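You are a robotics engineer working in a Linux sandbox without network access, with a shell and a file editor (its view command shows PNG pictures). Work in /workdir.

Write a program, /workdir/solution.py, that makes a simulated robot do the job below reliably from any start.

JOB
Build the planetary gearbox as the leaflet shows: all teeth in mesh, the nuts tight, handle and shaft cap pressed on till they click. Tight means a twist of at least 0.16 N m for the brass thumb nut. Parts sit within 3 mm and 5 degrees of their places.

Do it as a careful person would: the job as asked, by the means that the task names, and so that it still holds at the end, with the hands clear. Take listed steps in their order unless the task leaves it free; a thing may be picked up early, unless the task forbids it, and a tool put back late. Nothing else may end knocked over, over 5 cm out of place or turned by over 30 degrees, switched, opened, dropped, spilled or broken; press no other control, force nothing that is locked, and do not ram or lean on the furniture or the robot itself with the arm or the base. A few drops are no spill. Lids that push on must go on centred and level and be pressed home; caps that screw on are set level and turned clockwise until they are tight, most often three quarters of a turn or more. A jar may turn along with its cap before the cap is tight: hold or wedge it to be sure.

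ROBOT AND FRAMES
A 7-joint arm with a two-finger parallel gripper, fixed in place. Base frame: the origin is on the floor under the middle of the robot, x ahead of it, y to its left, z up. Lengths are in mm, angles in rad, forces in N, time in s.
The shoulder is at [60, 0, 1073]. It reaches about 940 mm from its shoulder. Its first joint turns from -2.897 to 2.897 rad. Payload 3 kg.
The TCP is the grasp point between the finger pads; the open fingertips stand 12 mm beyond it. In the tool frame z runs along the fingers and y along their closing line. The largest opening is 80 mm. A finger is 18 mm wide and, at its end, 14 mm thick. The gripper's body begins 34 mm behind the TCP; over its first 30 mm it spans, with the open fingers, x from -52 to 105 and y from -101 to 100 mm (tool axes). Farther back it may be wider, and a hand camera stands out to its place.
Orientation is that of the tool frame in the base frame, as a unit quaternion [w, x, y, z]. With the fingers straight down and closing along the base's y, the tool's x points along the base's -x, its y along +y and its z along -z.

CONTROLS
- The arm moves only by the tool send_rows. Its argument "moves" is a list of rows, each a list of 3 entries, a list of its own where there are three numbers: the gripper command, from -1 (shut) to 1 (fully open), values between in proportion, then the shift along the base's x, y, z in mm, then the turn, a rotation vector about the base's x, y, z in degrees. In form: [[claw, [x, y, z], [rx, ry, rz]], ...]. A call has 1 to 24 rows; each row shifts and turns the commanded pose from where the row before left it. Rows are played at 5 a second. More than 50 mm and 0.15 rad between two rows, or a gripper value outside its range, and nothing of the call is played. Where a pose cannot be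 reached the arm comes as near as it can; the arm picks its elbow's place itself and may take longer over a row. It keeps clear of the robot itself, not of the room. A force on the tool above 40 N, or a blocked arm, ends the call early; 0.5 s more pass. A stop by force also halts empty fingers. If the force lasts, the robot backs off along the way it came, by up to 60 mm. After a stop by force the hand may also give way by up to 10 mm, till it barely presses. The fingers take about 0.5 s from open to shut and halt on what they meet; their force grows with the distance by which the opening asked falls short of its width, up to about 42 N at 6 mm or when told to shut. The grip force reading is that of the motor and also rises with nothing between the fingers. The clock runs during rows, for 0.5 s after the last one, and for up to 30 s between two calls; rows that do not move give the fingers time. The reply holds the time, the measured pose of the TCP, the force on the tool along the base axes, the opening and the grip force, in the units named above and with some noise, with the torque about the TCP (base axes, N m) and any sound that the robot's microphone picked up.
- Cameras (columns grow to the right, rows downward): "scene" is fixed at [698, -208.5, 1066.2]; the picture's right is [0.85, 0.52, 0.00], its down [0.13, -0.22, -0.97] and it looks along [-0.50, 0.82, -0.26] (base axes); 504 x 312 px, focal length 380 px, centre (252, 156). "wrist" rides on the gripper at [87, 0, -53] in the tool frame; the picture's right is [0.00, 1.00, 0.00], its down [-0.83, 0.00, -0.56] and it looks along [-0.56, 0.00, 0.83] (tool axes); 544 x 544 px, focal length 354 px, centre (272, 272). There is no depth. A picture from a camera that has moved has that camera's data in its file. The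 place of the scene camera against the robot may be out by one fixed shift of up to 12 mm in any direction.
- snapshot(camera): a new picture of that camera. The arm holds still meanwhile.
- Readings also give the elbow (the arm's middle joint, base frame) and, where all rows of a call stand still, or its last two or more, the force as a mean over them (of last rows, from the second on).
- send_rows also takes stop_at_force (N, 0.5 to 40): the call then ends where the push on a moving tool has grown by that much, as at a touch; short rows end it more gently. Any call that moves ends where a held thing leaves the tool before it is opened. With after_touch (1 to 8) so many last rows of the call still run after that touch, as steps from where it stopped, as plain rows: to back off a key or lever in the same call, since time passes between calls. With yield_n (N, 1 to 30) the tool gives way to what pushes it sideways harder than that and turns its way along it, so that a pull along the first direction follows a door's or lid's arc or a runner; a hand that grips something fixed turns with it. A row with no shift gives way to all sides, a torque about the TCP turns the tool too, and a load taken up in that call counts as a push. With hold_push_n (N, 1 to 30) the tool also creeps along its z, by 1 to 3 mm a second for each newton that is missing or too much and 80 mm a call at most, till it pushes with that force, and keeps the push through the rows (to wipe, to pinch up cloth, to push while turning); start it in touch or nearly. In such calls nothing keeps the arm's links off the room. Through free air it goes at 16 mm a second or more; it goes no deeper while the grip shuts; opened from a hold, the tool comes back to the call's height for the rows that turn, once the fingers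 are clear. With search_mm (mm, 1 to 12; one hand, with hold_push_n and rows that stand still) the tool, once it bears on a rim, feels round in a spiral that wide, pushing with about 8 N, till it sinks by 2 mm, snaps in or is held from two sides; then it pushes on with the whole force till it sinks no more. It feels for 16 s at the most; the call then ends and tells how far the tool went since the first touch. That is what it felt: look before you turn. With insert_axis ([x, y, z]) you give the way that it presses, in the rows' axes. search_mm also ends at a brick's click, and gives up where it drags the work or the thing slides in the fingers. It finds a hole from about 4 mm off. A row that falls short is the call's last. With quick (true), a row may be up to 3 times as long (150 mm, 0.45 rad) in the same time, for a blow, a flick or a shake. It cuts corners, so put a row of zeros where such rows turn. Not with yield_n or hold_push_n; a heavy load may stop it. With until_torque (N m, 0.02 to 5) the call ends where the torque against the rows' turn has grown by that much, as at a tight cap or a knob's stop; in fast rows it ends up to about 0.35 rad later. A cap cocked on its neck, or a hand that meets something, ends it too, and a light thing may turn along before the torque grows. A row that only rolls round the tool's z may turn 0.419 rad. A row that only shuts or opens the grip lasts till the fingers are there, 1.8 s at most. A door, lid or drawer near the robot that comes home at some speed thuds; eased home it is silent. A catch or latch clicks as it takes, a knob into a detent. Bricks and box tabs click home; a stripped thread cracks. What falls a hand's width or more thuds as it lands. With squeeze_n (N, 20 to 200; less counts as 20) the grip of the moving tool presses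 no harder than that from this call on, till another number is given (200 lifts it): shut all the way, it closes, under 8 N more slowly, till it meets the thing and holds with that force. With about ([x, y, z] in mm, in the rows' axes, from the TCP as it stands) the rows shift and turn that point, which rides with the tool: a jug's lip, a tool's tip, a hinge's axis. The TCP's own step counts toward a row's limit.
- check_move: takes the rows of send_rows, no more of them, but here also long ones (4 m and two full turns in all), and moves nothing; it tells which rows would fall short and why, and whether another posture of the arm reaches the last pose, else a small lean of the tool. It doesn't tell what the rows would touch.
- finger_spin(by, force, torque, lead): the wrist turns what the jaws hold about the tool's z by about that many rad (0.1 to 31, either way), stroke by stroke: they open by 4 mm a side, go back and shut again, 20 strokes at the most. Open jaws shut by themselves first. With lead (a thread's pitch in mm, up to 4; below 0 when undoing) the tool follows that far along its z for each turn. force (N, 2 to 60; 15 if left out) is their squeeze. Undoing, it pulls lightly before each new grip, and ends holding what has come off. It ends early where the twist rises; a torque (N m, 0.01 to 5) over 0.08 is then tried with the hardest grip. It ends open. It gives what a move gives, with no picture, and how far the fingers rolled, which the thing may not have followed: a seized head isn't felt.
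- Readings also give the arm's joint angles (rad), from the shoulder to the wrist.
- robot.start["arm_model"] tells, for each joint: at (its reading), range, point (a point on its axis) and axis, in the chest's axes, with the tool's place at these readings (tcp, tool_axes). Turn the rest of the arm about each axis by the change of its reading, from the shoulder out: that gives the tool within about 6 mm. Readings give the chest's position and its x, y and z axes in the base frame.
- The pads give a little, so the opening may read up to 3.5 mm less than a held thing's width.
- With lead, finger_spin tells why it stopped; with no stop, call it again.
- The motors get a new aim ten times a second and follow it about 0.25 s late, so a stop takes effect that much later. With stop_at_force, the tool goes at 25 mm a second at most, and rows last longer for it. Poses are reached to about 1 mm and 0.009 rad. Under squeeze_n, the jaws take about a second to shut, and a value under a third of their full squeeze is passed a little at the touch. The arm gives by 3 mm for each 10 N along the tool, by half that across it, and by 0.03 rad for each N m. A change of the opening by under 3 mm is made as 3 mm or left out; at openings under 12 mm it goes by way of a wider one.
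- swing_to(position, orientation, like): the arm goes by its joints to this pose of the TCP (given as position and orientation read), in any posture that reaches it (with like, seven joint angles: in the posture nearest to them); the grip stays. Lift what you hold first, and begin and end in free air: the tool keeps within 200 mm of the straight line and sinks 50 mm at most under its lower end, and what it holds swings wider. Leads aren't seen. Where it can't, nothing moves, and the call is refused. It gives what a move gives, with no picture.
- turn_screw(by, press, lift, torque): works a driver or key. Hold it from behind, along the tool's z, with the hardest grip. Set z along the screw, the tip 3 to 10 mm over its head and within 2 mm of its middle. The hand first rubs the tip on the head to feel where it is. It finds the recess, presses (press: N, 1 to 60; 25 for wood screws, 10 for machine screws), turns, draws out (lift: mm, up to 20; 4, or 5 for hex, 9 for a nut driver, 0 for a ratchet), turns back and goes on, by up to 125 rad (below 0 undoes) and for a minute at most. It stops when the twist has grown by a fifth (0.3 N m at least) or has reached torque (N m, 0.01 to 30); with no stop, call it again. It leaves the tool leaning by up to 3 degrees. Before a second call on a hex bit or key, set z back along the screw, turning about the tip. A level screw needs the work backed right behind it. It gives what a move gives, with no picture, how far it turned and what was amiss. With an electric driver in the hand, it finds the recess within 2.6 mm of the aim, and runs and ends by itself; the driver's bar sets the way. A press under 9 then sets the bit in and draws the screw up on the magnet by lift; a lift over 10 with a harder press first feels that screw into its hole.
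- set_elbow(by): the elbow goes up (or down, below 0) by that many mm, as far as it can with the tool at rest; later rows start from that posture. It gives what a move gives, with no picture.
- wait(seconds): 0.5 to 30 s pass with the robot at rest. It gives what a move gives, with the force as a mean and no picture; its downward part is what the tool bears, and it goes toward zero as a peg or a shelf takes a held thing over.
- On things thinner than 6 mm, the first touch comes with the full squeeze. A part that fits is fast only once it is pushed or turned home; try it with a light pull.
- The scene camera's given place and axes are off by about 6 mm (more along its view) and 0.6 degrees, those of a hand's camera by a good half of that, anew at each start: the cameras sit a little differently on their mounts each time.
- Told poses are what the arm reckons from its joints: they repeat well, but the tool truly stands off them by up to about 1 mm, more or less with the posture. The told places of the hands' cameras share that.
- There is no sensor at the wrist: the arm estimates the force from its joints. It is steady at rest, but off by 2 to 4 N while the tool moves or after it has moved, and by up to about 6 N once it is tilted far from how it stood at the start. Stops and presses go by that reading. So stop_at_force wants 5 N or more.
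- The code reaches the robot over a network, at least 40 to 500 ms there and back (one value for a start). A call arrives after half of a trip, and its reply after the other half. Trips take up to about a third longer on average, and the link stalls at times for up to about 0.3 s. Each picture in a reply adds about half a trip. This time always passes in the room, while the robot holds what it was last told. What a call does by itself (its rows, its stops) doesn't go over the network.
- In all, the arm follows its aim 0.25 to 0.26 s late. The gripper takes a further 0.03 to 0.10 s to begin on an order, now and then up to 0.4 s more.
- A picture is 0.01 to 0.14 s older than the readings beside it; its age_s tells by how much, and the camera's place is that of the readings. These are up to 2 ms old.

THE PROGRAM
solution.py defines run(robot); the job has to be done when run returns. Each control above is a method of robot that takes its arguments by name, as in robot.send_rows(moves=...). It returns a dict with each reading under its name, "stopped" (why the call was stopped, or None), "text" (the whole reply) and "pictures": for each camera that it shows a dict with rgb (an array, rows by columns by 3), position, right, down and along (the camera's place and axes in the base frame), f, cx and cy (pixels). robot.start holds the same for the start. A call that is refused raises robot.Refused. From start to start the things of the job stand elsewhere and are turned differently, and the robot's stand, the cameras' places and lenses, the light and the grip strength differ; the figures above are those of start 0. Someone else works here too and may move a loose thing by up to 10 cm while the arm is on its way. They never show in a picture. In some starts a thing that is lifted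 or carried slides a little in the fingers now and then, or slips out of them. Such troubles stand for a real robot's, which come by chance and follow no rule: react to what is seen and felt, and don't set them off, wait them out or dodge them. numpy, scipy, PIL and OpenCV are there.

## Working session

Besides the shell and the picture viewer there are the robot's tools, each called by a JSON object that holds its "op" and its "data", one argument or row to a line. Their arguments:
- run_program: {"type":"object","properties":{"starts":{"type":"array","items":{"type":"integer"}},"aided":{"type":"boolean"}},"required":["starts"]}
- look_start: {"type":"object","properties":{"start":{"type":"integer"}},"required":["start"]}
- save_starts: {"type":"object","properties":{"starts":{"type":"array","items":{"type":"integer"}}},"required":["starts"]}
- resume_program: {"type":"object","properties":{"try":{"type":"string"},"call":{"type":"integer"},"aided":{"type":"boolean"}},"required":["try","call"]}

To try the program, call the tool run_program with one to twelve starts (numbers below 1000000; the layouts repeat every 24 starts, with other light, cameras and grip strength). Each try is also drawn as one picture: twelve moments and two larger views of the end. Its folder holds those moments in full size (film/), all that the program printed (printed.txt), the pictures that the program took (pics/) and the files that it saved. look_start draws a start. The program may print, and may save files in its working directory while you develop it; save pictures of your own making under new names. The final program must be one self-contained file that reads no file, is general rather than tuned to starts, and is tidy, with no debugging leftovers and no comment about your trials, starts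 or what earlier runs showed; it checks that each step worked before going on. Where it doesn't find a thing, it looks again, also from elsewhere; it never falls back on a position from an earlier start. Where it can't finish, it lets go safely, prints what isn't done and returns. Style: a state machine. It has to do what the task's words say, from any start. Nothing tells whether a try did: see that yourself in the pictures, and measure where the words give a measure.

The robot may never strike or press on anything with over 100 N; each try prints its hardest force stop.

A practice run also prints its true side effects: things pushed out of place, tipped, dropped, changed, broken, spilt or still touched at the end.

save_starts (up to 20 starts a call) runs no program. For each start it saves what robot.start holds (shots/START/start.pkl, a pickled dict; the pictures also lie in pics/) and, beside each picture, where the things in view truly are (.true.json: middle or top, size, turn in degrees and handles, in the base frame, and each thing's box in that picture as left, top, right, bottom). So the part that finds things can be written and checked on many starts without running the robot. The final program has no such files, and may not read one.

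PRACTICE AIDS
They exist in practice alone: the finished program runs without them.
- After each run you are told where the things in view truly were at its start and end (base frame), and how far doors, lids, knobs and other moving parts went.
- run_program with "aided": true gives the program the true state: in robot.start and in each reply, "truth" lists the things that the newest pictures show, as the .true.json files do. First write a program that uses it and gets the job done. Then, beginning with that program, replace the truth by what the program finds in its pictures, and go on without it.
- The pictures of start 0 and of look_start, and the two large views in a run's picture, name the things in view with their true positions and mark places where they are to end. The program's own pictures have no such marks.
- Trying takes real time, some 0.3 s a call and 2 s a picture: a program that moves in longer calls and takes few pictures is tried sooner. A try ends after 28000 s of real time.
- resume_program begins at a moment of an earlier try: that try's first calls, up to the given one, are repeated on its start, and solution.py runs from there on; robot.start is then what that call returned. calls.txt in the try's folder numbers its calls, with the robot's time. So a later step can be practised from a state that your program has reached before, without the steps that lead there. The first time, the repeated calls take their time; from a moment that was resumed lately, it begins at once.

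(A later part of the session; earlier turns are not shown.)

```bash
cd /workdir && cat dev/m5_arm.py dev/m6_plan.py
```

```text
# ----------------------------------------------------------------------------------------------
# The arm.
# ----------------------------------------------------------------------------------------------

FINGERS_DOWN = np.diag([-1.0, 1.0, -1.0, 1.0])
FINGERTIP = 12.0


def hand(position, yaw, lean=0.0):
    """A pose of the tool whose camera looks toward yaw, with the fingers leant that way."""
    return shift(position) @ turn("z", yaw) @ turn("y", -lean) @ FINGERS_DOWN


class Arm:
    """Moves the tool between poses and keeps the newest readings."""

    def __init__(self, robot):
        self.robot, self.camera = robot, Camera()
        self.shoulder = np.add(robot.start["chest position"], robot.start["arm_model"]["point"][0])
        self._read(robot.start)
        self.aim, self.opening, self.sounds = self.pose, 80.0, ""

    def _read(self, reply):
        self.reply, self.pose = reply, shift(reply["position"])
        self.pose[:3, :3] = Rotation.from_quat(np.roll(reply["orientation"], -1)).as_matrix()
        self.gap = reply["finger_gap"]

    def call(self, control, **arguments):
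        """Uses a control that leaves the tool where it sees fit."""
        self._read(getattr(self.robot, control)(**arguments))
        note(control, {k: v for k, v in arguments.items() if k != "moves"}, brief(self.reply))  # dev
        self.sounds += " ".join(line for line in self.reply["text"].splitlines() if line.startswith("heard"))
        self.aim = self.pose
        return self.reply

    def look(self):
        return keep(View(self.robot.snapshot(camera="wrist")["pictures"]["wrist"], self.camera, self.gap))

    def play(self, poses, **options):
        """Sends the tool through the poses. Tells whether it came to the last one unhindered."""
        for first in range(0, len(poses), 24):
            chunk = poses[first:first + 24]
            steps = [difference(pose, before) for before, pose in zip([self.aim] + chunk, chunk)]
            self.call("send_rows", moves=[[self.opening / 40 - 1, s[:3].tolist(), s[3:].tolist()] for s in steps], **options)
            error = difference(chunk[-1], self.pose)
            note("   miss", error.round(2))  # dev
            if self.reply["stopped"] or np.linalg.norm(error[:3]) > 8 or np.linalg.norm(error[3:]) > 3:
                return False
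            self.aim = chunk[-1]
        return True

    def line(self, goal, stride=30.0, **options):
        """Goes straight to a near pose."""
        step = difference(goal, self.aim)
        count = int(max(np.linalg.norm(step[:3]) / stride, np.linalg.norm(step[3:]) / 6)) + 1
        return self.play([moved(self.aim, step * (k + 1) / count) for k in range(count)], **options)

    def trim(self, goal, stride=30.0, **options):
        """Like line, but makes up for the distance by which the tool now stands off its aim."""
        return self.line(moved(self.aim, difference(goal, self.pose)), stride, **options)

    def rise(self, height, stride=25.0, **options):
        return self.line(shift(0, 0, height) @ self.aim, stride, **options)

    def grip(self, opening):
        self.opening = float(np.clip(opening, 0, 80))
        return self.play([self.aim])

    def push(self, force, seconds, direction):
        """Pushes with a steady force, giving way sideways. A push of a few newtons eases off after a hard one."""
        still = [[self.opening / 40 - 1, [0, 0, 0], [0, 0, 0]]] * round(5 * seconds)
        self.call("send_rows", moves=still, hold_push_n=force, yield_n=2, insert_axis=list(map(float, direction)))

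    def feel(self, force, direction):
        """Feels round in a spiral for the hole or the pin, pushes on and eases off."""
        still = [[self.opening / 40 - 1, [0, 0, 0], [0, 0, 0]]] * 2
        self.call("send_rows", moves=still, hold_push_n=force, search_mm=3, insert_axis=list(map(float, direction)))
        self.push(4, 1.2, direction)

    def roll(self, pose, start, end, opening):
        """Sets the fingers, then rolls the tool at the wrist's full speed between two angles that count from a pose."""
        self.opening = opening
        return self.play([self.aim] + [pose @ turn("z", a) for a in np.linspace(start, end, int(abs(end - start) / 23.5) + 2)])

    def twist(self):
        """The torque on the resting tool against a clockwise turn, in N m."""
        aim, first = self.aim, self.reply["ft_torque"][2]
        second, self.aim = self.call("wait", seconds=0.5)["ft_torque"][2], aim
        return (first + 2 * second) / 3

    def lift_elbow(self, leeway):
        """Brings the elbow back up if it has drifted off to a side by more than a leeway."""
        for _ in range(2):
            ahead = unit((self.wrist(self.pose) - self.shoulder) * [1, 1, 0])
            if abs(np.cross(ahead, self.reply["elbow"] - self.shoulder)[2]) > leeway:
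                self.call("set_elbow", by=200)

    def unwind(self):
        """Swings the arm into its plainest posture, if it gets high enough over the table for that."""
        self.rise(max(0, TABLE + 260 - self.pose[2, 3]))
        bearing = self.bearing(self.pose[:3, 3])
        goal = hand(self.around(520, bearing, TABLE + 280), bearing)
        if self.pose[2, 3] > TABLE + 200:
            with contextlib.suppress(self.robot.Refused):
                self.call("swing_to", position=goal[:3, 3].tolist(), like=[np.radians(bearing), 0.2, 0, 2, 0, 0.8, 0],
                          orientation=np.roll(Rotation.from_matrix(goal[:3, :3]).as_quat(), 1).tolist())

    @staticmethod
    def wrist(pose):
        return apply(pose, [0, 0, -207])

    def bearing(self, point):
        return bearing_of(point - self.shoulder)

    def range(self, point):
        return apart(point, self.shoulder)

    def around(self, distance, bearing, height):
        return np.r_[self.shoulder[:2], 0] + polar(distance, bearing, height)

    def posture(self, pose):
        """A pose as range, bearing, height, the wrist's roll and the tool's lean."""
        position = pose[:3, 3]
        local = turn("z", -self.bearing(position)) @ pose
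        lean = swing(-UP, local[:3, 2])
        roll = yaw_of(nudge(np.r_[0, 0, 0, -lean]) @ local @ FINGERS_DOWN)
        return np.r_[self.range(position), self.bearing(position), position[2], 45 + wrap(roll - 45), lean[:2]]

    def pose_of(self, posture):
        return (shift(self.around(*posture[:3])) @ turn("z", posture[1]) @ nudge(np.r_[0, 0, 0, posture[4:], 0])
                @ hand(np.zeros(3), posture[3]))

    def slack(self, pose):
        """How many mm the arm has to spare at a pose, and how many degrees of the wrist's roll."""
        wrist = self.wrist(pose) - self.shoulder
        along = wrist @ pose[:3, 2]
        across = np.linalg.norm(wrist - along * pose[:3, 2])
        return 719 - np.hypot(along, across - 88), 164 - abs(self.posture(pose)[3] - 45)

    def within_reach(self, pose, spare=6):
        """The pose, drawn in toward the shoulder as far as the arm needs it."""
        inward = shift(polar(-2, self.bearing(pose[:3, 3])))
        while self.slack(pose)[0] < spare and self.range(pose[:3, 3]) > 400:
            pose = inward @ pose
        return pose

    def route(self, goal):
        """Poses that lead round the shoulder to a goal, close enough to be rows."""
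        a, b = self.posture(self.aim), self.posture(goal)
        roll = -np.degrees(self.reply["joint angles"][6])
        a[3] = roll + wrap(a[3] - roll)
        change = np.abs(b - a)
        length = np.hypot(np.hypot(change[0], change[2]), np.radians(change[1]) * max(a[0], b[0]))
        angle = np.hypot(abs(b[1] + b[3] - a[1] - a[3]), np.linalg.norm(change[4:])) + 0.5 * change[1]
        count = int(max(length / 32, angle / 7.5)) + 1
        return [self.pose_of(a + (b - a) * k / count) for k in range(count + 1)]

    def follow(self, corners):
        """Goes through the poses, with more put in where they lie too far apart."""
        poses = []
        for a, b in zip([self.aim] + corners, corners):
            step = difference(b, a)
            count = int(np.ceil(max(np.linalg.norm(step[:3]) / 36, np.linalg.norm(step[3:]) / 8) - 0.001))
            poses += [moved(a, step * (k + 1) / count) for k in range(count)]
        return self.play(poses)


# ----------------------------------------------------------------------------------------------
# The gearbox: the leaflet's steps, and where everything on the foot now stands.
# ----------------------------------------------------------------------------------------------

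class Step:
    """A part's seat in the foot's frame. Entry is the height at which the part first meets what it goes onto.

    The seat lies at a radius and an angle from the axis, counted from the host part if it rides on one.
    The part's own turn is its phase, and ratio times the carrier's angle.
    """

    def __init__(self, name, height, entry, radius=0.0, angle=0.0, host=None, ratio=0, phase=0.0):
        self.kind, self.height, self.entry = KINDS[name], height, entry
        self.radius, self.angle, self.host, self.ratio, self.phase = radius, angle, host, ratio, phase

    @property
    def depth(self):
        return self.entry - self.height


class Gearbox:
    """The foot and the parts that are seated on it.

    The carrier is loose on the shaft. Its tip points to the side that is down and is as long as the tilt.
    The crank is loose on the hexagon. Its wobble is the shift and the tilt by which it stands off its seat.
    """

    def __init__(self, foot=np.eye(4)):
        self.foot, self.table = foot, foot[2, 3]
        self.angle, self.tip, self.wobble, self.done = 60.0, np.zeros(3), np.zeros(5), 0
        self.carrier = Step("carrier", 20, 86, ratio=1)
        self.sun = Step("sun", 26, 86, ratio=4, phase=30)
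        self.crank = Step("crank", 63.8, 76, ratio=4)
        self.steps = [
            Step("collar", 12, 86), self.carrier,
            *(Step("bearing", 26, 44, PIN_RADIUS, a, self.carrier) for a in THIRDS),
            Step("ring", 26, 73),
            *(Step("planet", 26, 44, PIN_RADIUS, a, self.carrier, -2, 15) for a in THIRDS),
            self.sun,
            *(Step("sleeve", 40, 73, POST_RADIUS, a) for a in THIRDS),
            Step("bridge", 54, 76),
            *(Step("nut", 62, 73, POST_RADIUS, a) for a in THIRDS),
            self.crank, Step("cap", 76.8, 86), Step("handle", 74, 87.5, CRANK_RADIUS, 0, self.crank)]

    @property
    def step(self):
        return self.steps[min(self.done, len(self.steps) - 1)]

    @property
    def seated(self):
        return self.steps[:self.done]

    def seat(self, step, twist=0.0):
        host = step.host.phase + step.host.ratio * self.angle if step.host else 0
        base = self.rocked(self.tip) if self.carrier in (step, step.host) else self.foot
        if self.crank in (step, step.host):
            base = base @ shift(0, 0, 69) @ nudge(np.r_[self.wobble, 0]) @ shift(0, 0, -69)
        return base @ shift(polar(step.radius, step.angle + host, step.height)) @ turn("z", step.phase + step.ratio * self.angle + twist)

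    def rocked(self, tip):
        """The foot's frame, rocked over the collar's edge as the carrier is at a tip."""
        pivot = 11 * tip / max(np.linalg.norm(tip), 1) + 24 * UP
        return self.foot @ shift(pivot) @ nudge(np.r_[0, 0, 0, np.cross(UP, tip)]) @ shift(-pivot)

    def motion(self, tip, turned=0.0):
        """What moves all that rides on the carrier when it takes another tip and turns."""
        return self.foot @ turn("z", turned) @ inverse(self.foot) @ self.rocked(tip) @ inverse(self.rocked(self.tip))

    def pressed_tip(self):
        """The carrier's tip while the next part is pushed on: under a bearing, its arm lies on the foot."""
        return polar(13.2, self.angle + self.step.angle) if self.step.kind.shape is BEARING else self.tip

    def twists(self):
        """The turns at which the next part fits its seat, each with a cost where it differs from the leaflet's picture."""
        step = self.step
        if step is self.carrier:
            return [(twist, 25 * (twist % 120 > 0)) for twist in range(0, 360, 30)]
        if step is self.sun:
            return [(twist, 3 * (twist % 60 > 0)) for twist in range(0, 360, 30)]
        if step is self.crank:
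            step.phase = self.sun.phase
            return [(twist, 0.15 * abs(self.crank_offset(twist))) for twist in range(0, 360, 60)]
        return [(twist, 0) for twist in range(0, 360, step.kind.period or 15)]

    def crank_offset(self, twist=0.0):
        """The angle from the nearest arm of the bridge to the crank's pin."""
        return wrap(self.crank.phase + self.crank.ratio * self.angle + twist, 120)

    def bodies(self):
        return [(FOOT, self.foot)] + [(step.kind.shape, self.seat(step)) for step in self.seated]

    def add(self, pose):
        """Notes that the next part is seated, at this pose."""
        step = self.step
        twist = yaw_of(inverse(self.seat(step)) @ pose)
        if step is self.carrier:
            self.angle += wrap(twist, 120)
        elif step.ratio:
            step.phase += twist
        if step is self.sun:
            self.tip = 0 * UP
        self.done += 1

    def reopen(self, step):
        """Makes a step that was taken for done the next one again."""
        self.steps.remove(step)
        self.done -= 1
        self.steps.insert(self.done, step)

    @property
    def state(self):
        return self.foot, self.angle, self.tip, self.wobble, [(step, step.phase) for step in self.steps]

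    @state.setter
    def state(self, state):
        self.foot, self.angle, self.tip, self.wobble, phases = state
        for step, phase in phases:
            step.phase = phase

    def measure(self, views, others=()):
        """Fits the foot and what turns on it to the views, searching wider if need be. Tells whether they were found."""
        before = self.state
        if np.linalg.norm(self.tip) > 2:
            self._take_best([(self.angle + a, size * unit(self.tip), self.crank.phase) for a in (-3, 0, 3) for size in range(0, 15, 2)],
                            (CARRIER,), views, others)
        fits = [(self._fit(views, others), self.state)]
        if fits[0][0] < 0.44:
            self.state = before
            self._find_turns(views, others)
            fits.append((self._fit(views, others) - 0.02, self.state))
        share, state = max(fits, key=lambda item: item[0])
        self.state = state if share > 0.3 else before
        return share > 0.3

    def recount(self, views, begun):
        """Makes sure which of the carrier's pins are the ones that bear their part already."""
        step = self.step
        taken = [other.angle for other in self.steps[:self.done + begun] if other.kind is step.kind]
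        if step.host is self.carrier and 0 < len(taken) < 3:
            others = [body for body in self.bodies() if body[0] is not step.kind.shape]
            pins = {other.angle: evidence(step.kind.shape, self.seat(other), views, others) for other in self.steps if other.kind is step.kind}
            note("PINS", taken, {a: round(v) for a, v in pins.items()})  # dev
            self.angle += wrap(max(THIRDS, key=lambda third: sum(pins[(a + third) % 360] for a in taken) - 25 * (third > 0)))

    def measure_hexagon(self, views):
        """Finds the turn of the sun from its hexagon alone."""
        others = [body for body in self.bodies() if body[0] is not SUN]
        pose, _ = best_of(HEXAGON, [self.seat(self.sun, a) for a in range(-30, 30, 3)], grid(0.5, 0.5), views, others)
        pose, share = fit(HEXAGON, pose, views, [0.3, 0.3, 0.3, 0.1, 0.1, 3], others, 3)
        note("HEXAGON", difference(pose, self.seat(self.sun)), share); mark(views[-1], "hex", others + [(HEXAGON, pose)])  # dev
        if share > 0.27:
            self.sun.phase += yaw_of(inverse(self.seat(self.sun)) @ pose)

    def _fit(self, views, others):
        """Gives the share of the turning parts' edges that was found. Once the sun is in, the gears only hide things."""
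        closed = self.sun in self.seated
        shown = [step for step in self.seated if not closed or not (step.ratio or step.host) or step is self.crank]
        gears = [step for step in shown if step.ratio and step is not self.carrier]
        others = [*others, *((step.kind.shape, self.seat(step)) for step in self.seated if step not in shown)]
        foot, angle, tip, wobble = shift(0, 0, self.table - self.foot[2, 3]) @ self.foot, self.angle, self.tip, 0.7 * self.wobble
        phases, cranked = [step.phase for step in gears], self.crank in shown

        def bodies(value):
            self.foot, self.angle, self.tip = moved(foot, value[:6]), angle + value[6], tip + np.r_[value[7:9], 0]
            self.wobble = wobble + value[-5:] * cranked
            for step, phase, change in zip(gears, phases, value[9:]):
                step.phase = phase + change
            return [(FOOT, self.foot)] + [(step.kind.shape, self.seat(step)) for step in shown]
        sigma = ([1.5, 1.5, 0.15, 0.02, 0.02, 0.7] + ([0.001] * 3 if closed else [2, 1, 1]) + [3] * len(gears)
                 + [0.4, 0.4, 0.7, 1.5, 1.5] * cranked)
        value, shares, counts = fit_bodies(bodies, sigma, views, others, 6, 350)
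        turning = [k + 1 for k, step in enumerate(shown) if step.ratio and counts[k + 1] > 60]
        bodies(value)
        note("BOX", value.round(2), shares.round(2), "angle", round(self.angle, 1), "tip", self.tip)  # dev
        return min(shares[0], np.average(shares[turning], weights=counts[turning]) if turning else 1)

    def _find_turns(self, views, others):
        """Looks over a wider range for the foot's place, the carrier's turn and tip and the crank's turn."""
        turns = [self.foot @ turn("z", a) for a in range(-6, 7, 2)]
        self.foot, _ = best_of(FOOT, turns, grid(8, 1), views, [*self.bodies()[1:], *others])
        if self.carrier in self.seated and self.sun not in self.seated:
            tips = [polar(size, a) for size in (3.5, 7.5) for a in range(0, 360, 30)]
            self._take_best([(self.angle + a, 0 * UP, self.crank.phase) for a in range(-60, 60, 2)]
                            + [(self.angle + a, tip, self.crank.phase) for a in (-4, 0, 4) for tip in tips], (CARRIER, PLANET), views, others)
        if self.crank in self.seated:
            self._take_best([(self.angle, self.tip, self.crank.phase + a) for a in range(-180, 180, 3)], (CRANK,), views, others)

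    def _take_best(self, turns, shapes, views, others):
        """Takes that carrier's angle, tip and crank's phase of those offered at which the shapes show best."""
        def score(offer):
            self.angle, self.tip, self.crank.phase = offer
            bodies = self.bodies()
            return sum(scan(shape, [pose], grid(0.6, 0.6), views, [*bodies[:k], *bodies[k + 1:], *others])
                       for k, (shape, pose) in enumerate(bodies) if shape in shapes).max()
        score(max(turns, key=score))


# ----------------------------------------------------------------------------------------------
# Room for the hand.
# ----------------------------------------------------------------------------------------------

BODY_BOXES = np.array([
    [(-20, -101, -48), (20, 101, -32)], [(-32, -101, -140), (32, 101, -48)], [(-53, -30, -140), (-30, 30, -41)],
    [(70, -18, -140), (110, 18, -36)], [(0, -18, -140), (70, 18, -62)], [(-60, -60, -300), (60, 60, -140)]], float)


def finger_boxes(opening):
    """The fingers as boxes in the tool frame, each from its low corner to its high one."""
    half, boxes = opening / 2, []
    for width, thickness, z0, z1 in ((9, 14, -6, FINGERTIP), (10.5, 22, -18, -6), (10.5, 32, -34, -18)):
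        boxes += [[(-width, half, z0), (width, half + thickness, z1)], [(-width, -half - thickness, z0), (width, -half, z1)]]
    return np.array(boxes, float)


def hand_boxes(opening):
    return np.vstack([BODY_BOXES, finger_boxes(opening)])


def box_round(shape, pose):
    points = apply(pose, shape.cloud)
    return np.array([[points.min(0), points.max(0)]])


def underside(tool, boxes):
    """The height of the boxes' lowest corner."""
    return float(tool[2, 3] + np.minimum(boxes[:, 0] * tool[2, :3], boxes[:, 1] * tool[2, :3]).sum(1).min())


def overlap(tool, boxes, points, margin):
    """How far the tool has to rise for its boxes, widened by a margin, to stand above all the points."""
    points = points[(points[:, 2] > underside(tool, boxes) - 25) & (np.abs(points[:, :2] - tool[:2, 3]).max(1) < 280)]
    local, up = apply(inverse(tool), points), tool[2, :3] + 1e-9
    worst = -25.0
    for low, high in boxes:
        a, b = (low - [margin, margin, 0] - local) / up, (high + [margin, margin, 0] - local) / up
        enter, leave = np.minimum(a, b).max(1), np.maximum(a, b).min(1)
        worst = max(worst, np.max(-enter[enter < leave], initial=worst))
    return float(worst)


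def cloud(bodies):
    return np.vstack([np.zeros((0, 3))] + [apply(pose, shape.cloud) for shape, pose in bodies])


def grasps(kind, pose, spare=()):
    """Poses of the tool that hold a part, each with the part's width there."""
    for (point, yaw, width), lean in itertools.product([*kind.grips, *spare], (0, 8, -8, 15, -15, 22, -22, -30)):
        tool = pose @ shift(0, 0, 9 * abs(np.sin(np.radians(lean)))) @ hand(point, yaw, lean) @ shift(0, 0, -FINGERTIP)
        if tool[2, 2] < -0.8 and abs(tool[2, 1]) < 0.35:
            yield tool, width
    if kind.period <= 60 and tilt_of(pose) > 25:
        yield from lying_grasps(kind.shape, pose)


def lying_grasps(shape, pose):
    """Grasps on a round part that lies on its side or its head: across its axis, or else by its two ends."""
    heading, ways = bearing_of(pose[:3, 2]), []
    for height in shape.top * np.array([0.5, 0.65]):
        band = shape.cloud[np.abs(shape.cloud[:, 2] - height) < 11]
        headings = range(0, 360, 20) if tilt_of(pose) > 165 else (heading, heading + 180)
        ways += [(height, yaw, 2 * np.hypot(band[:, 0], band[:, 1]).max()) for yaw in headings]
    if abs(tilt_of(pose) - 90) < 12:
        ways += [(shape.top / 2, heading + side, shape.top) for side in (90, -90)]
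    for (height, yaw, width), lean in itertools.product(ways, (-49, -44, -38, -25, -12, 0, 15, 23)):
        point = apply(pose, [0, 0, height])
        tool = hand(point, yaw, lean) @ shift(0, 0, -4)
        tool = shift(0, 0, max(0, lowest(shape, pose) + 1.5 - underside(tool, finger_boxes(20)))) @ tool
        x, _, z = apply(inverse(tool), point)
        if abs(x) < 7.5 and z < 10.5:
            yield tool, width


def edge_grasps(kind, pose):
    """More grasps, also with the part near an edge of the pads, for where room is short."""
    for (tool, width), (across, back) in itertools.product(grasps(kind, pose, kind.spare), ((0, 0), (4.5, 0), (-4.5, 0), (0, -3))):
        tool = tool @ shift(across, 0, back)
        if underside(tool, finger_boxes(20)) > lowest(kind.shape, pose) - 0.5:
            yield tool, width
```

```bash
cd /workdir && python -c "import black" 2>&1; python -c "import autopep8" 2>&1 | tail -1; python -c "import yapf" 2>&1 | tail -1; cat dev/build.py; rm -rf dev_bak030; cp -r dev dev_bak030; awk 'length>120 && !/# dev$/ {print FILENAME":"FNR": "$0}' dev/m[1-6]*.py
```

```text
Traceback (most recent call last):
  File "<string>", line 1, in <module>
    import black
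ModuleNotFoundError: No module named 'black'
ModuleNotFoundError: No module named 'autopep8'
ModuleNotFoundError: No module named 'yapf'
"""build.py [extra.py ...] -> /workdir/solution.py (dev build);  build.py final -> clean build"""
import glob,sys,re
final=sys.argv[1:]==['final']
src=''.join(open(f).read() for f in sorted(glob.glob('/workdir/dev/m[0-9]*_*.py')))
if final:
    src=''.join(l for l in src.splitlines(True) if not l.rstrip().endswith('# dev'))
    src=re.sub(r'return keep\((.*)\)\n',r'return \1\n',src)
elif sys.argv[1:2]==['resume']:
    src+='\n'+open('/workdir/dev/devhead.py').read()+f'''
def run(robot):
    job,first=restore(_Counted(robot),{sys.argv[2]!r},{int(sys.argv[3])}); job.first=first
    experiment(job)
def experiment(job): job.run()
'''+''.join('\n'+open(f).read() for f in sys.argv[4:])
else:
    src+='\n'+open('/workdir/dev/devhead.py').read()+''.join('\n'+open(f).read() for f in sys.argv[1:])
compile(src,'solution.py','exec')
open('/workdir/solution.py','w').write(src); print(len(src.splitlines()),'lines')
dev/m2_shape.py:83:                 edges.append((start[convex] + z * UP, np.tile(UP, (convex.sum(), 1)), before[convex], normal[convex], index))
dev/m3_parts.py:31: CARRIER = Shape([rod(25.6, 0.2, 5.8), *spokes(43.8, 0.2, 5.8), *rods(7.65, 5.8, 23.3, PIN_RADIUS)], [rod(8.3, 0.2, 5.8)])
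dev/m3_parts.py:51:                + [(box(-10.5, 10.5, 7.5 + 2.2 * k, 16 + 2 * k), -9.5 - 3 * k, -6.5 - 3 * k) for k in range(12)], spacing=2)
dev/m3_parts.py:123:     def __init__(self, name, shape, paint, period=0, grips=(), count=1, reversible=False, painted=None, spare=(), blur=2.2):
dev/m3_parts.py:131:         """As seen along one of the SIGHTS: points on the painted faces that show, and points just outside the contour."""
dev/m3_parts.py:143:                          clear(shape.point[contour] + self.blur * outside, np.linalg.norm(across, axis=1), 160, 2 * shape.reach)], np.float32)
dev/m4_vision.py:88:         return np.array([np.degrees(np.arctan2(blue - green, red - green)), np.hypot(blue - green, red - green), brightness], np.float16)
dev/m4_vision.py:143:         """The outline made of those edges of a shape that the view shows. Edges seen against the shape itself weigh less."""
dev/m4b_search.py:71:     for size, kept in ((10, 32), (8, 32), (6, 24)) * leaning + ((4, 24), (3, 20), (2.2, 14), (1.6, 10), (1.2, 6), (0.8, 4), (0.5, 3)):
dev/m4b_search.py:82:     return sorted(views, key=lambda v: np.linalg.norm(v.eye[:3, 3] - point) * (1 + np.sum((v.project(point) / v.centre - 1) ** 4)))[:count]
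dev/m4b_search.py:117:     """The pose, or the overturned one if the views show a nut's boss, or the cap's or handle's hole, at the other end."""
dev/m4b_search.py:155:     darker = max(brightness((5.2, 6, 6.8), height, 10) / brightness((0.5, 1.2, 2), height, 50) for height in range(-3, 4))
dev/m4c_clutter.py:68:             height = np.minimum(25 + 8 * ndimage.distance_transform_edt(ndimage.binary_closing(patch, iterations=3)), 115)
dev/m4c_clutter.py:103:         tall = np.vstack([self.leaflet[self.leaflet[:, 2] > self.table + 10], self.cloth[self.cloth[:, 2] > self.table + 55]])
dev/m5_arm.py:46:             self.call("send_rows", moves=[[self.opening / 40 - 1, s[:3].tolist(), s[3:].tolist()] for s in steps], **options)
dev/m5_arm.py:85:         return self.play([self.aim] + [pose @ turn("z", a) for a in np.linspace(start, end, int(abs(end - start) / 23.5) + 2)])
dev/m6_plan.py:60:         return base @ shift(polar(step.radius, step.angle + host, step.height)) @ turn("z", step.phase + step.ratio * self.angle + twist)
dev/m6_plan.py:76:         """The turns at which the next part fits its seat, each with a cost where it differs from the leaflet's picture."""
dev/m6_plan.py:123:         """Fits the foot and what turns on it to the views, searching wider if need be. Tells whether they were found."""
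dev/m6_plan.py:126:             self._take_best([(self.angle + a, size * unit(self.tip), self.crank.phase) for a in (-3, 0, 3) for size in range(0, 15, 2)],
dev/m6_plan.py:143:             pins = {other.angle: evidence(step.kind.shape, self.seat(other), views, others) for other in self.steps if other.kind is step.kind}
dev/m6_plan.py:145:             self.angle += wrap(max(THIRDS, key=lambda third: sum(pins[(a + third) % 360] for a in taken) - 25 * (third > 0)))
dev/m6_plan.py:157:         """Gives the share of the turning parts' edges that was found. Once the sun is in, the gears only hide things."""
dev/m6_plan.py:162:         foot, angle, tip, wobble = shift(0, 0, self.table - self.foot[2, 3]) @ self.foot, self.angle, self.tip, 0.7 * self.wobble
dev/m6_plan.py:186:                             + [(self.angle + a, tip, self.crank.phase) for a in (-4, 0, 4) for tip in tips], (CARRIER, PLANET), views, others)
dev/m6_plan.py:188:             self._take_best([(self.angle, self.tip, self.crank.phase + a) for a in range(-180, 180, 3)], (CRANK,), views, others)
dev/m6_plan.py:213:         boxes += [[(-width, half, z0), (width, half + thickness, z1)], [(-width, -half - thickness, z0), (width, -half, z1)]]
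dev/m6_plan.py:277:     for (tool, width), (across, back) in itertools.product(grasps(kind, pose, kind.spare), ((0, 0), (4.5, 0), (-4.5, 0), (0, -3))):
```

```bash
cd /workdir && awk 'length>120 && !/# dev$/ {print FNR": "$0}' dev/m7*.py; cat dev/m1_geometry.py | head -40
```

```text
12: SEEKING = {PLANET: (4, 8, 12), SUN: (4, 8, 12), CRANK: (5, 10, 16, 22, 28), RING: (0.7,), BRIDGE: (0.7,)}  # turns to feel by
55:         self.seated_tool, self.drop = None, 0.0  # the tool's pose with the part seated, and how far the hand stays above it
111:         views = self.sweep(((-110, -15, (-130, -260, -380)), (20, -5, (-320, -170, 0, 170, 320, 440)), (-110, -15, (370, 250, 130))))
116:             for part in self.detect(kind, views, centre, 560, [self.room.table + BOARD + min(0.6 * kind.shape.top, 16)]):
143:             if self.detect(self.box.step.kind, views, self.box.foot[:3, 3], 660, heights, True) or self.find_on_seat(views):
187:         """No grasp is left on the part: turns the carrier off it, tries the failed grasps anew, looks again or shoves it."""
229:             stands = [(unit(apply(tool, NOMINAL_MOUNT[:3, 3]) - part.middle) @ normal - abs(arm.posture(tool)[3]) / 2000, tool)
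230:                       for tool in stands if self.reaches(tool) and overlap(tool, hand_boxes(80), self.obstacles(), 8) < -5]
244:         """Looks at the part from above, comes down round it and looks again. A round part is first seen from the side."""
302:         """Takes the part to above its seat, clear of the gearbox wherever that may stand. A snug seat is first seen from the side."""
353:         """Lets the part down onto its shaft, pin or posts as far as the hand can follow it, feeling for the hole and the mesh."""
356:         shifts = [shift(polar(radius, angle)) for radius, pitch in ((0.9, 60), (1.8, 40)) for angle in range(0, 360, pitch)]
357:         if not self.probe([] if shape in (PLANET, CRANK, NUT) else shifts[:15 if self.misses else 6], entered, step.depth - 2.5, 1.5, 8):
388:         arm, wanted = self.arm, 360 * (NUT_TURNS if self.held is not None else np.clip(self.left() / PITCH + 0.5, 1, NUT_TURNS))
426:         """Turns the nut on in small steps until the twist has risen and the pads ride over its corners: then it turns no more."""
508:         """Takes the carrier by a pin or the crank by its arm, sets it level and turns it to where the next step needs it."""
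551:             clicked = self.fastened and step.kind.shape in PRESSED and self.is_started(pose) and self.misfit(pose)[1] < 3
603:                 pose, share = fit(shape, seat, views, [1, 1, 1, 1, 1, 2 if step.kind.period else 0.01], bodies[:k] + bodies[k + 1:], 4)
643:         points = [p for p in propose(BASE, [view], centre, radius, [TABLE + 8]) if 300 < self.arm.range(p) < 880 and view.shows(p)]
644:         found = [best_of(FOOT, [shift(*p[:2], TABLE) @ turn("z", a) for a in range(0, 120, 10)], grid(spread, spread / 9), [view])
657:             foot, _ = best_of(FOOT, turns, grid(4, 1), views, [(s, shift(foot[:3, 3] - box.foot[:3, 3]) @ p) for s, p in box.bodies()[1:]])
684:         return [self.detect(kind, views, centre, radius, self.room.table + np.arange(8, 90, 12), True) for kind in kinds][0]
697:             if (len(near) < 2 or self.room.covers(point) or self.arm.range(point) > 930 or not tumbled and apart(point, self.box.foot) < 95
708:             if sum(share > (0.72 if kind.shape is HANDLE else 0.6) for share, _ in found) >= wanted or tried >= wanted + 6:
745:         pose, share = fit(kind.shape, pose, [view], [2, 2, 1.5, tilt, tilt, 4 if kind.period or not flat else 0.01], others, 4)
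755:         """Measures how the part sits in the fingers: as it was gripped, or else swivelled and slid along or across them."""
758:         pose, share = fit(kind.shape, view.tool @ self.taken, [view], [across, 0.5, 1, 0.7, 1.5, spin], others, 5, view.tool)
778:         """Measures the gearbox and the next part, somewhere on the way down to its seat. Gives its pose and the fit's share."""
799:         return self.box.step.kind.shape in SNUG and aside < 2.5 and -3.5 < height < self.box.step.depth - 1 and tilt < 15
818:         """The cheapest grasp on a part, as cost, pose of the tool, width and clearance. A tight one is the last resort."""
826:                    if self.reaches(tool) and self.reaches(shift(0, 0, 60) @ tool) and underside(tool, BODY_BOXES) > self.room.table + 1
827:                    and all(np.linalg.norm(difference(tool, failed) / [9, 9, 9, 25, 25, 25]) > 1 for failed in part.failed)]
833:             if overlap(tool, boxes, points, margins[-1]) < 0 and overlap(tool, BODY_BOXES, np.vstack([own, points + 3 * UP]), 1) < 0:
854:             if tool[2, 2] < (-0.997 if step.kind.shape is NUT else -0.84) and self.reaches(tool, 0) and self.reaches(shift(0, 0, 70) @ tool, 0):
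877:         points = np.vstack([cloud([body for body in box.bodies() if body[0] not in (CARRIER, BEARING)]), self.room.leaflet])
891:         """How far to turn the carrier: so that the next bearing can be pressed on, and at last as the leaflet shows it."""
916:         """The best pose of the tool on the carrier or the crank to turn it from, with a free pin or the arm between the fingers."""
931:                 options.append((max(map(self.strain, tools)) + 4 * (yaw % 180 > 0) + 0.2 * abs(lean) + busy, hold, tools))
981:             gain = min(gaps[-1].min(), 20) - 0.05 * length - 0.2 * max(0, self.arm.range(part.middle + length * ahead) - 680)
984:                 first = hand([*tip[:2], bottom + height * np.ptp(own[:, 2]) + abs(lean) / 6], heading + side, lean) @ shift(0, 0, -FINGERTIP)
989:             if overlap(tools[0], hand_boxes(0), own, 1) < 0 and all(overlap(tool, hand_boxes(0), points, 1) < 0 for tool in tools):
999:         return float(next((a for a, b in zip(angles, angles[1:]) if overlap(tool @ turn("z", b), boxes, points, 3) > -1), angles[-1]))
1016:         return arm.within_reach(hand(arm.around(max(arm.range(point) - back, 380), bearing, TABLE + height), bearing + roll, lean))
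1034:         """Travels to a pose, as low as the hand and what it holds stay well clear of everything. Tells whether it got there."""
1046:             corners = [arm.within_reach(shift(0, 0, max(0, height - tool[2, 3])) @ tool, 0) for tool, height in zip(route, heights)]
1063:         floor = self.room.table + BOARD + 8 + max([24] + [step.kind.shape.top for step in self.box.steps[self.box.done:]])
1087:         """Descends to a height as aimed, and then under each of the moves, until the tool is low enough. Tells whether it is."""
import contextlib
import copy
import functools
import itertools

import cv2
import numpy as np
from scipy import ndimage
from scipy.spatial import cKDTree
from scipy.spatial.transform import Rotation

# ----------------------------------------------------------------------------------------------
# Geometry. Poses are 4 x 4 matrices, lengths are in mm and angles in degrees.
# ----------------------------------------------------------------------------------------------

UP = np.array([0.0, 0.0, 1.0])


def unit(v):
    v = np.asarray(v, float)
    return v / np.maximum(np.linalg.norm(v, axis=-1, keepdims=True), 1e-12)


def shift(*xyz):
    pose = np.eye(4)
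    pose[:3, 3] = xyz[0] if len(xyz) == 1 else xyz
    return pose


def turn(axis, angle):
    pose = np.eye(4)
    axis = np.eye(3)["xyz".index(axis)] if isinstance(axis, str) else unit(axis)
    pose[:3, :3] = Rotation.from_rotvec(axis * angle, degrees=True).as_matrix()
    return pose


def nudge(step):
    """The pose that a shift and a rotation vector (six numbers) make."""
    pose = shift(step[:3])
    pose[:3, :3] = Rotation.from_rotvec(step[3:6], degrees=True).as_matrix()
```

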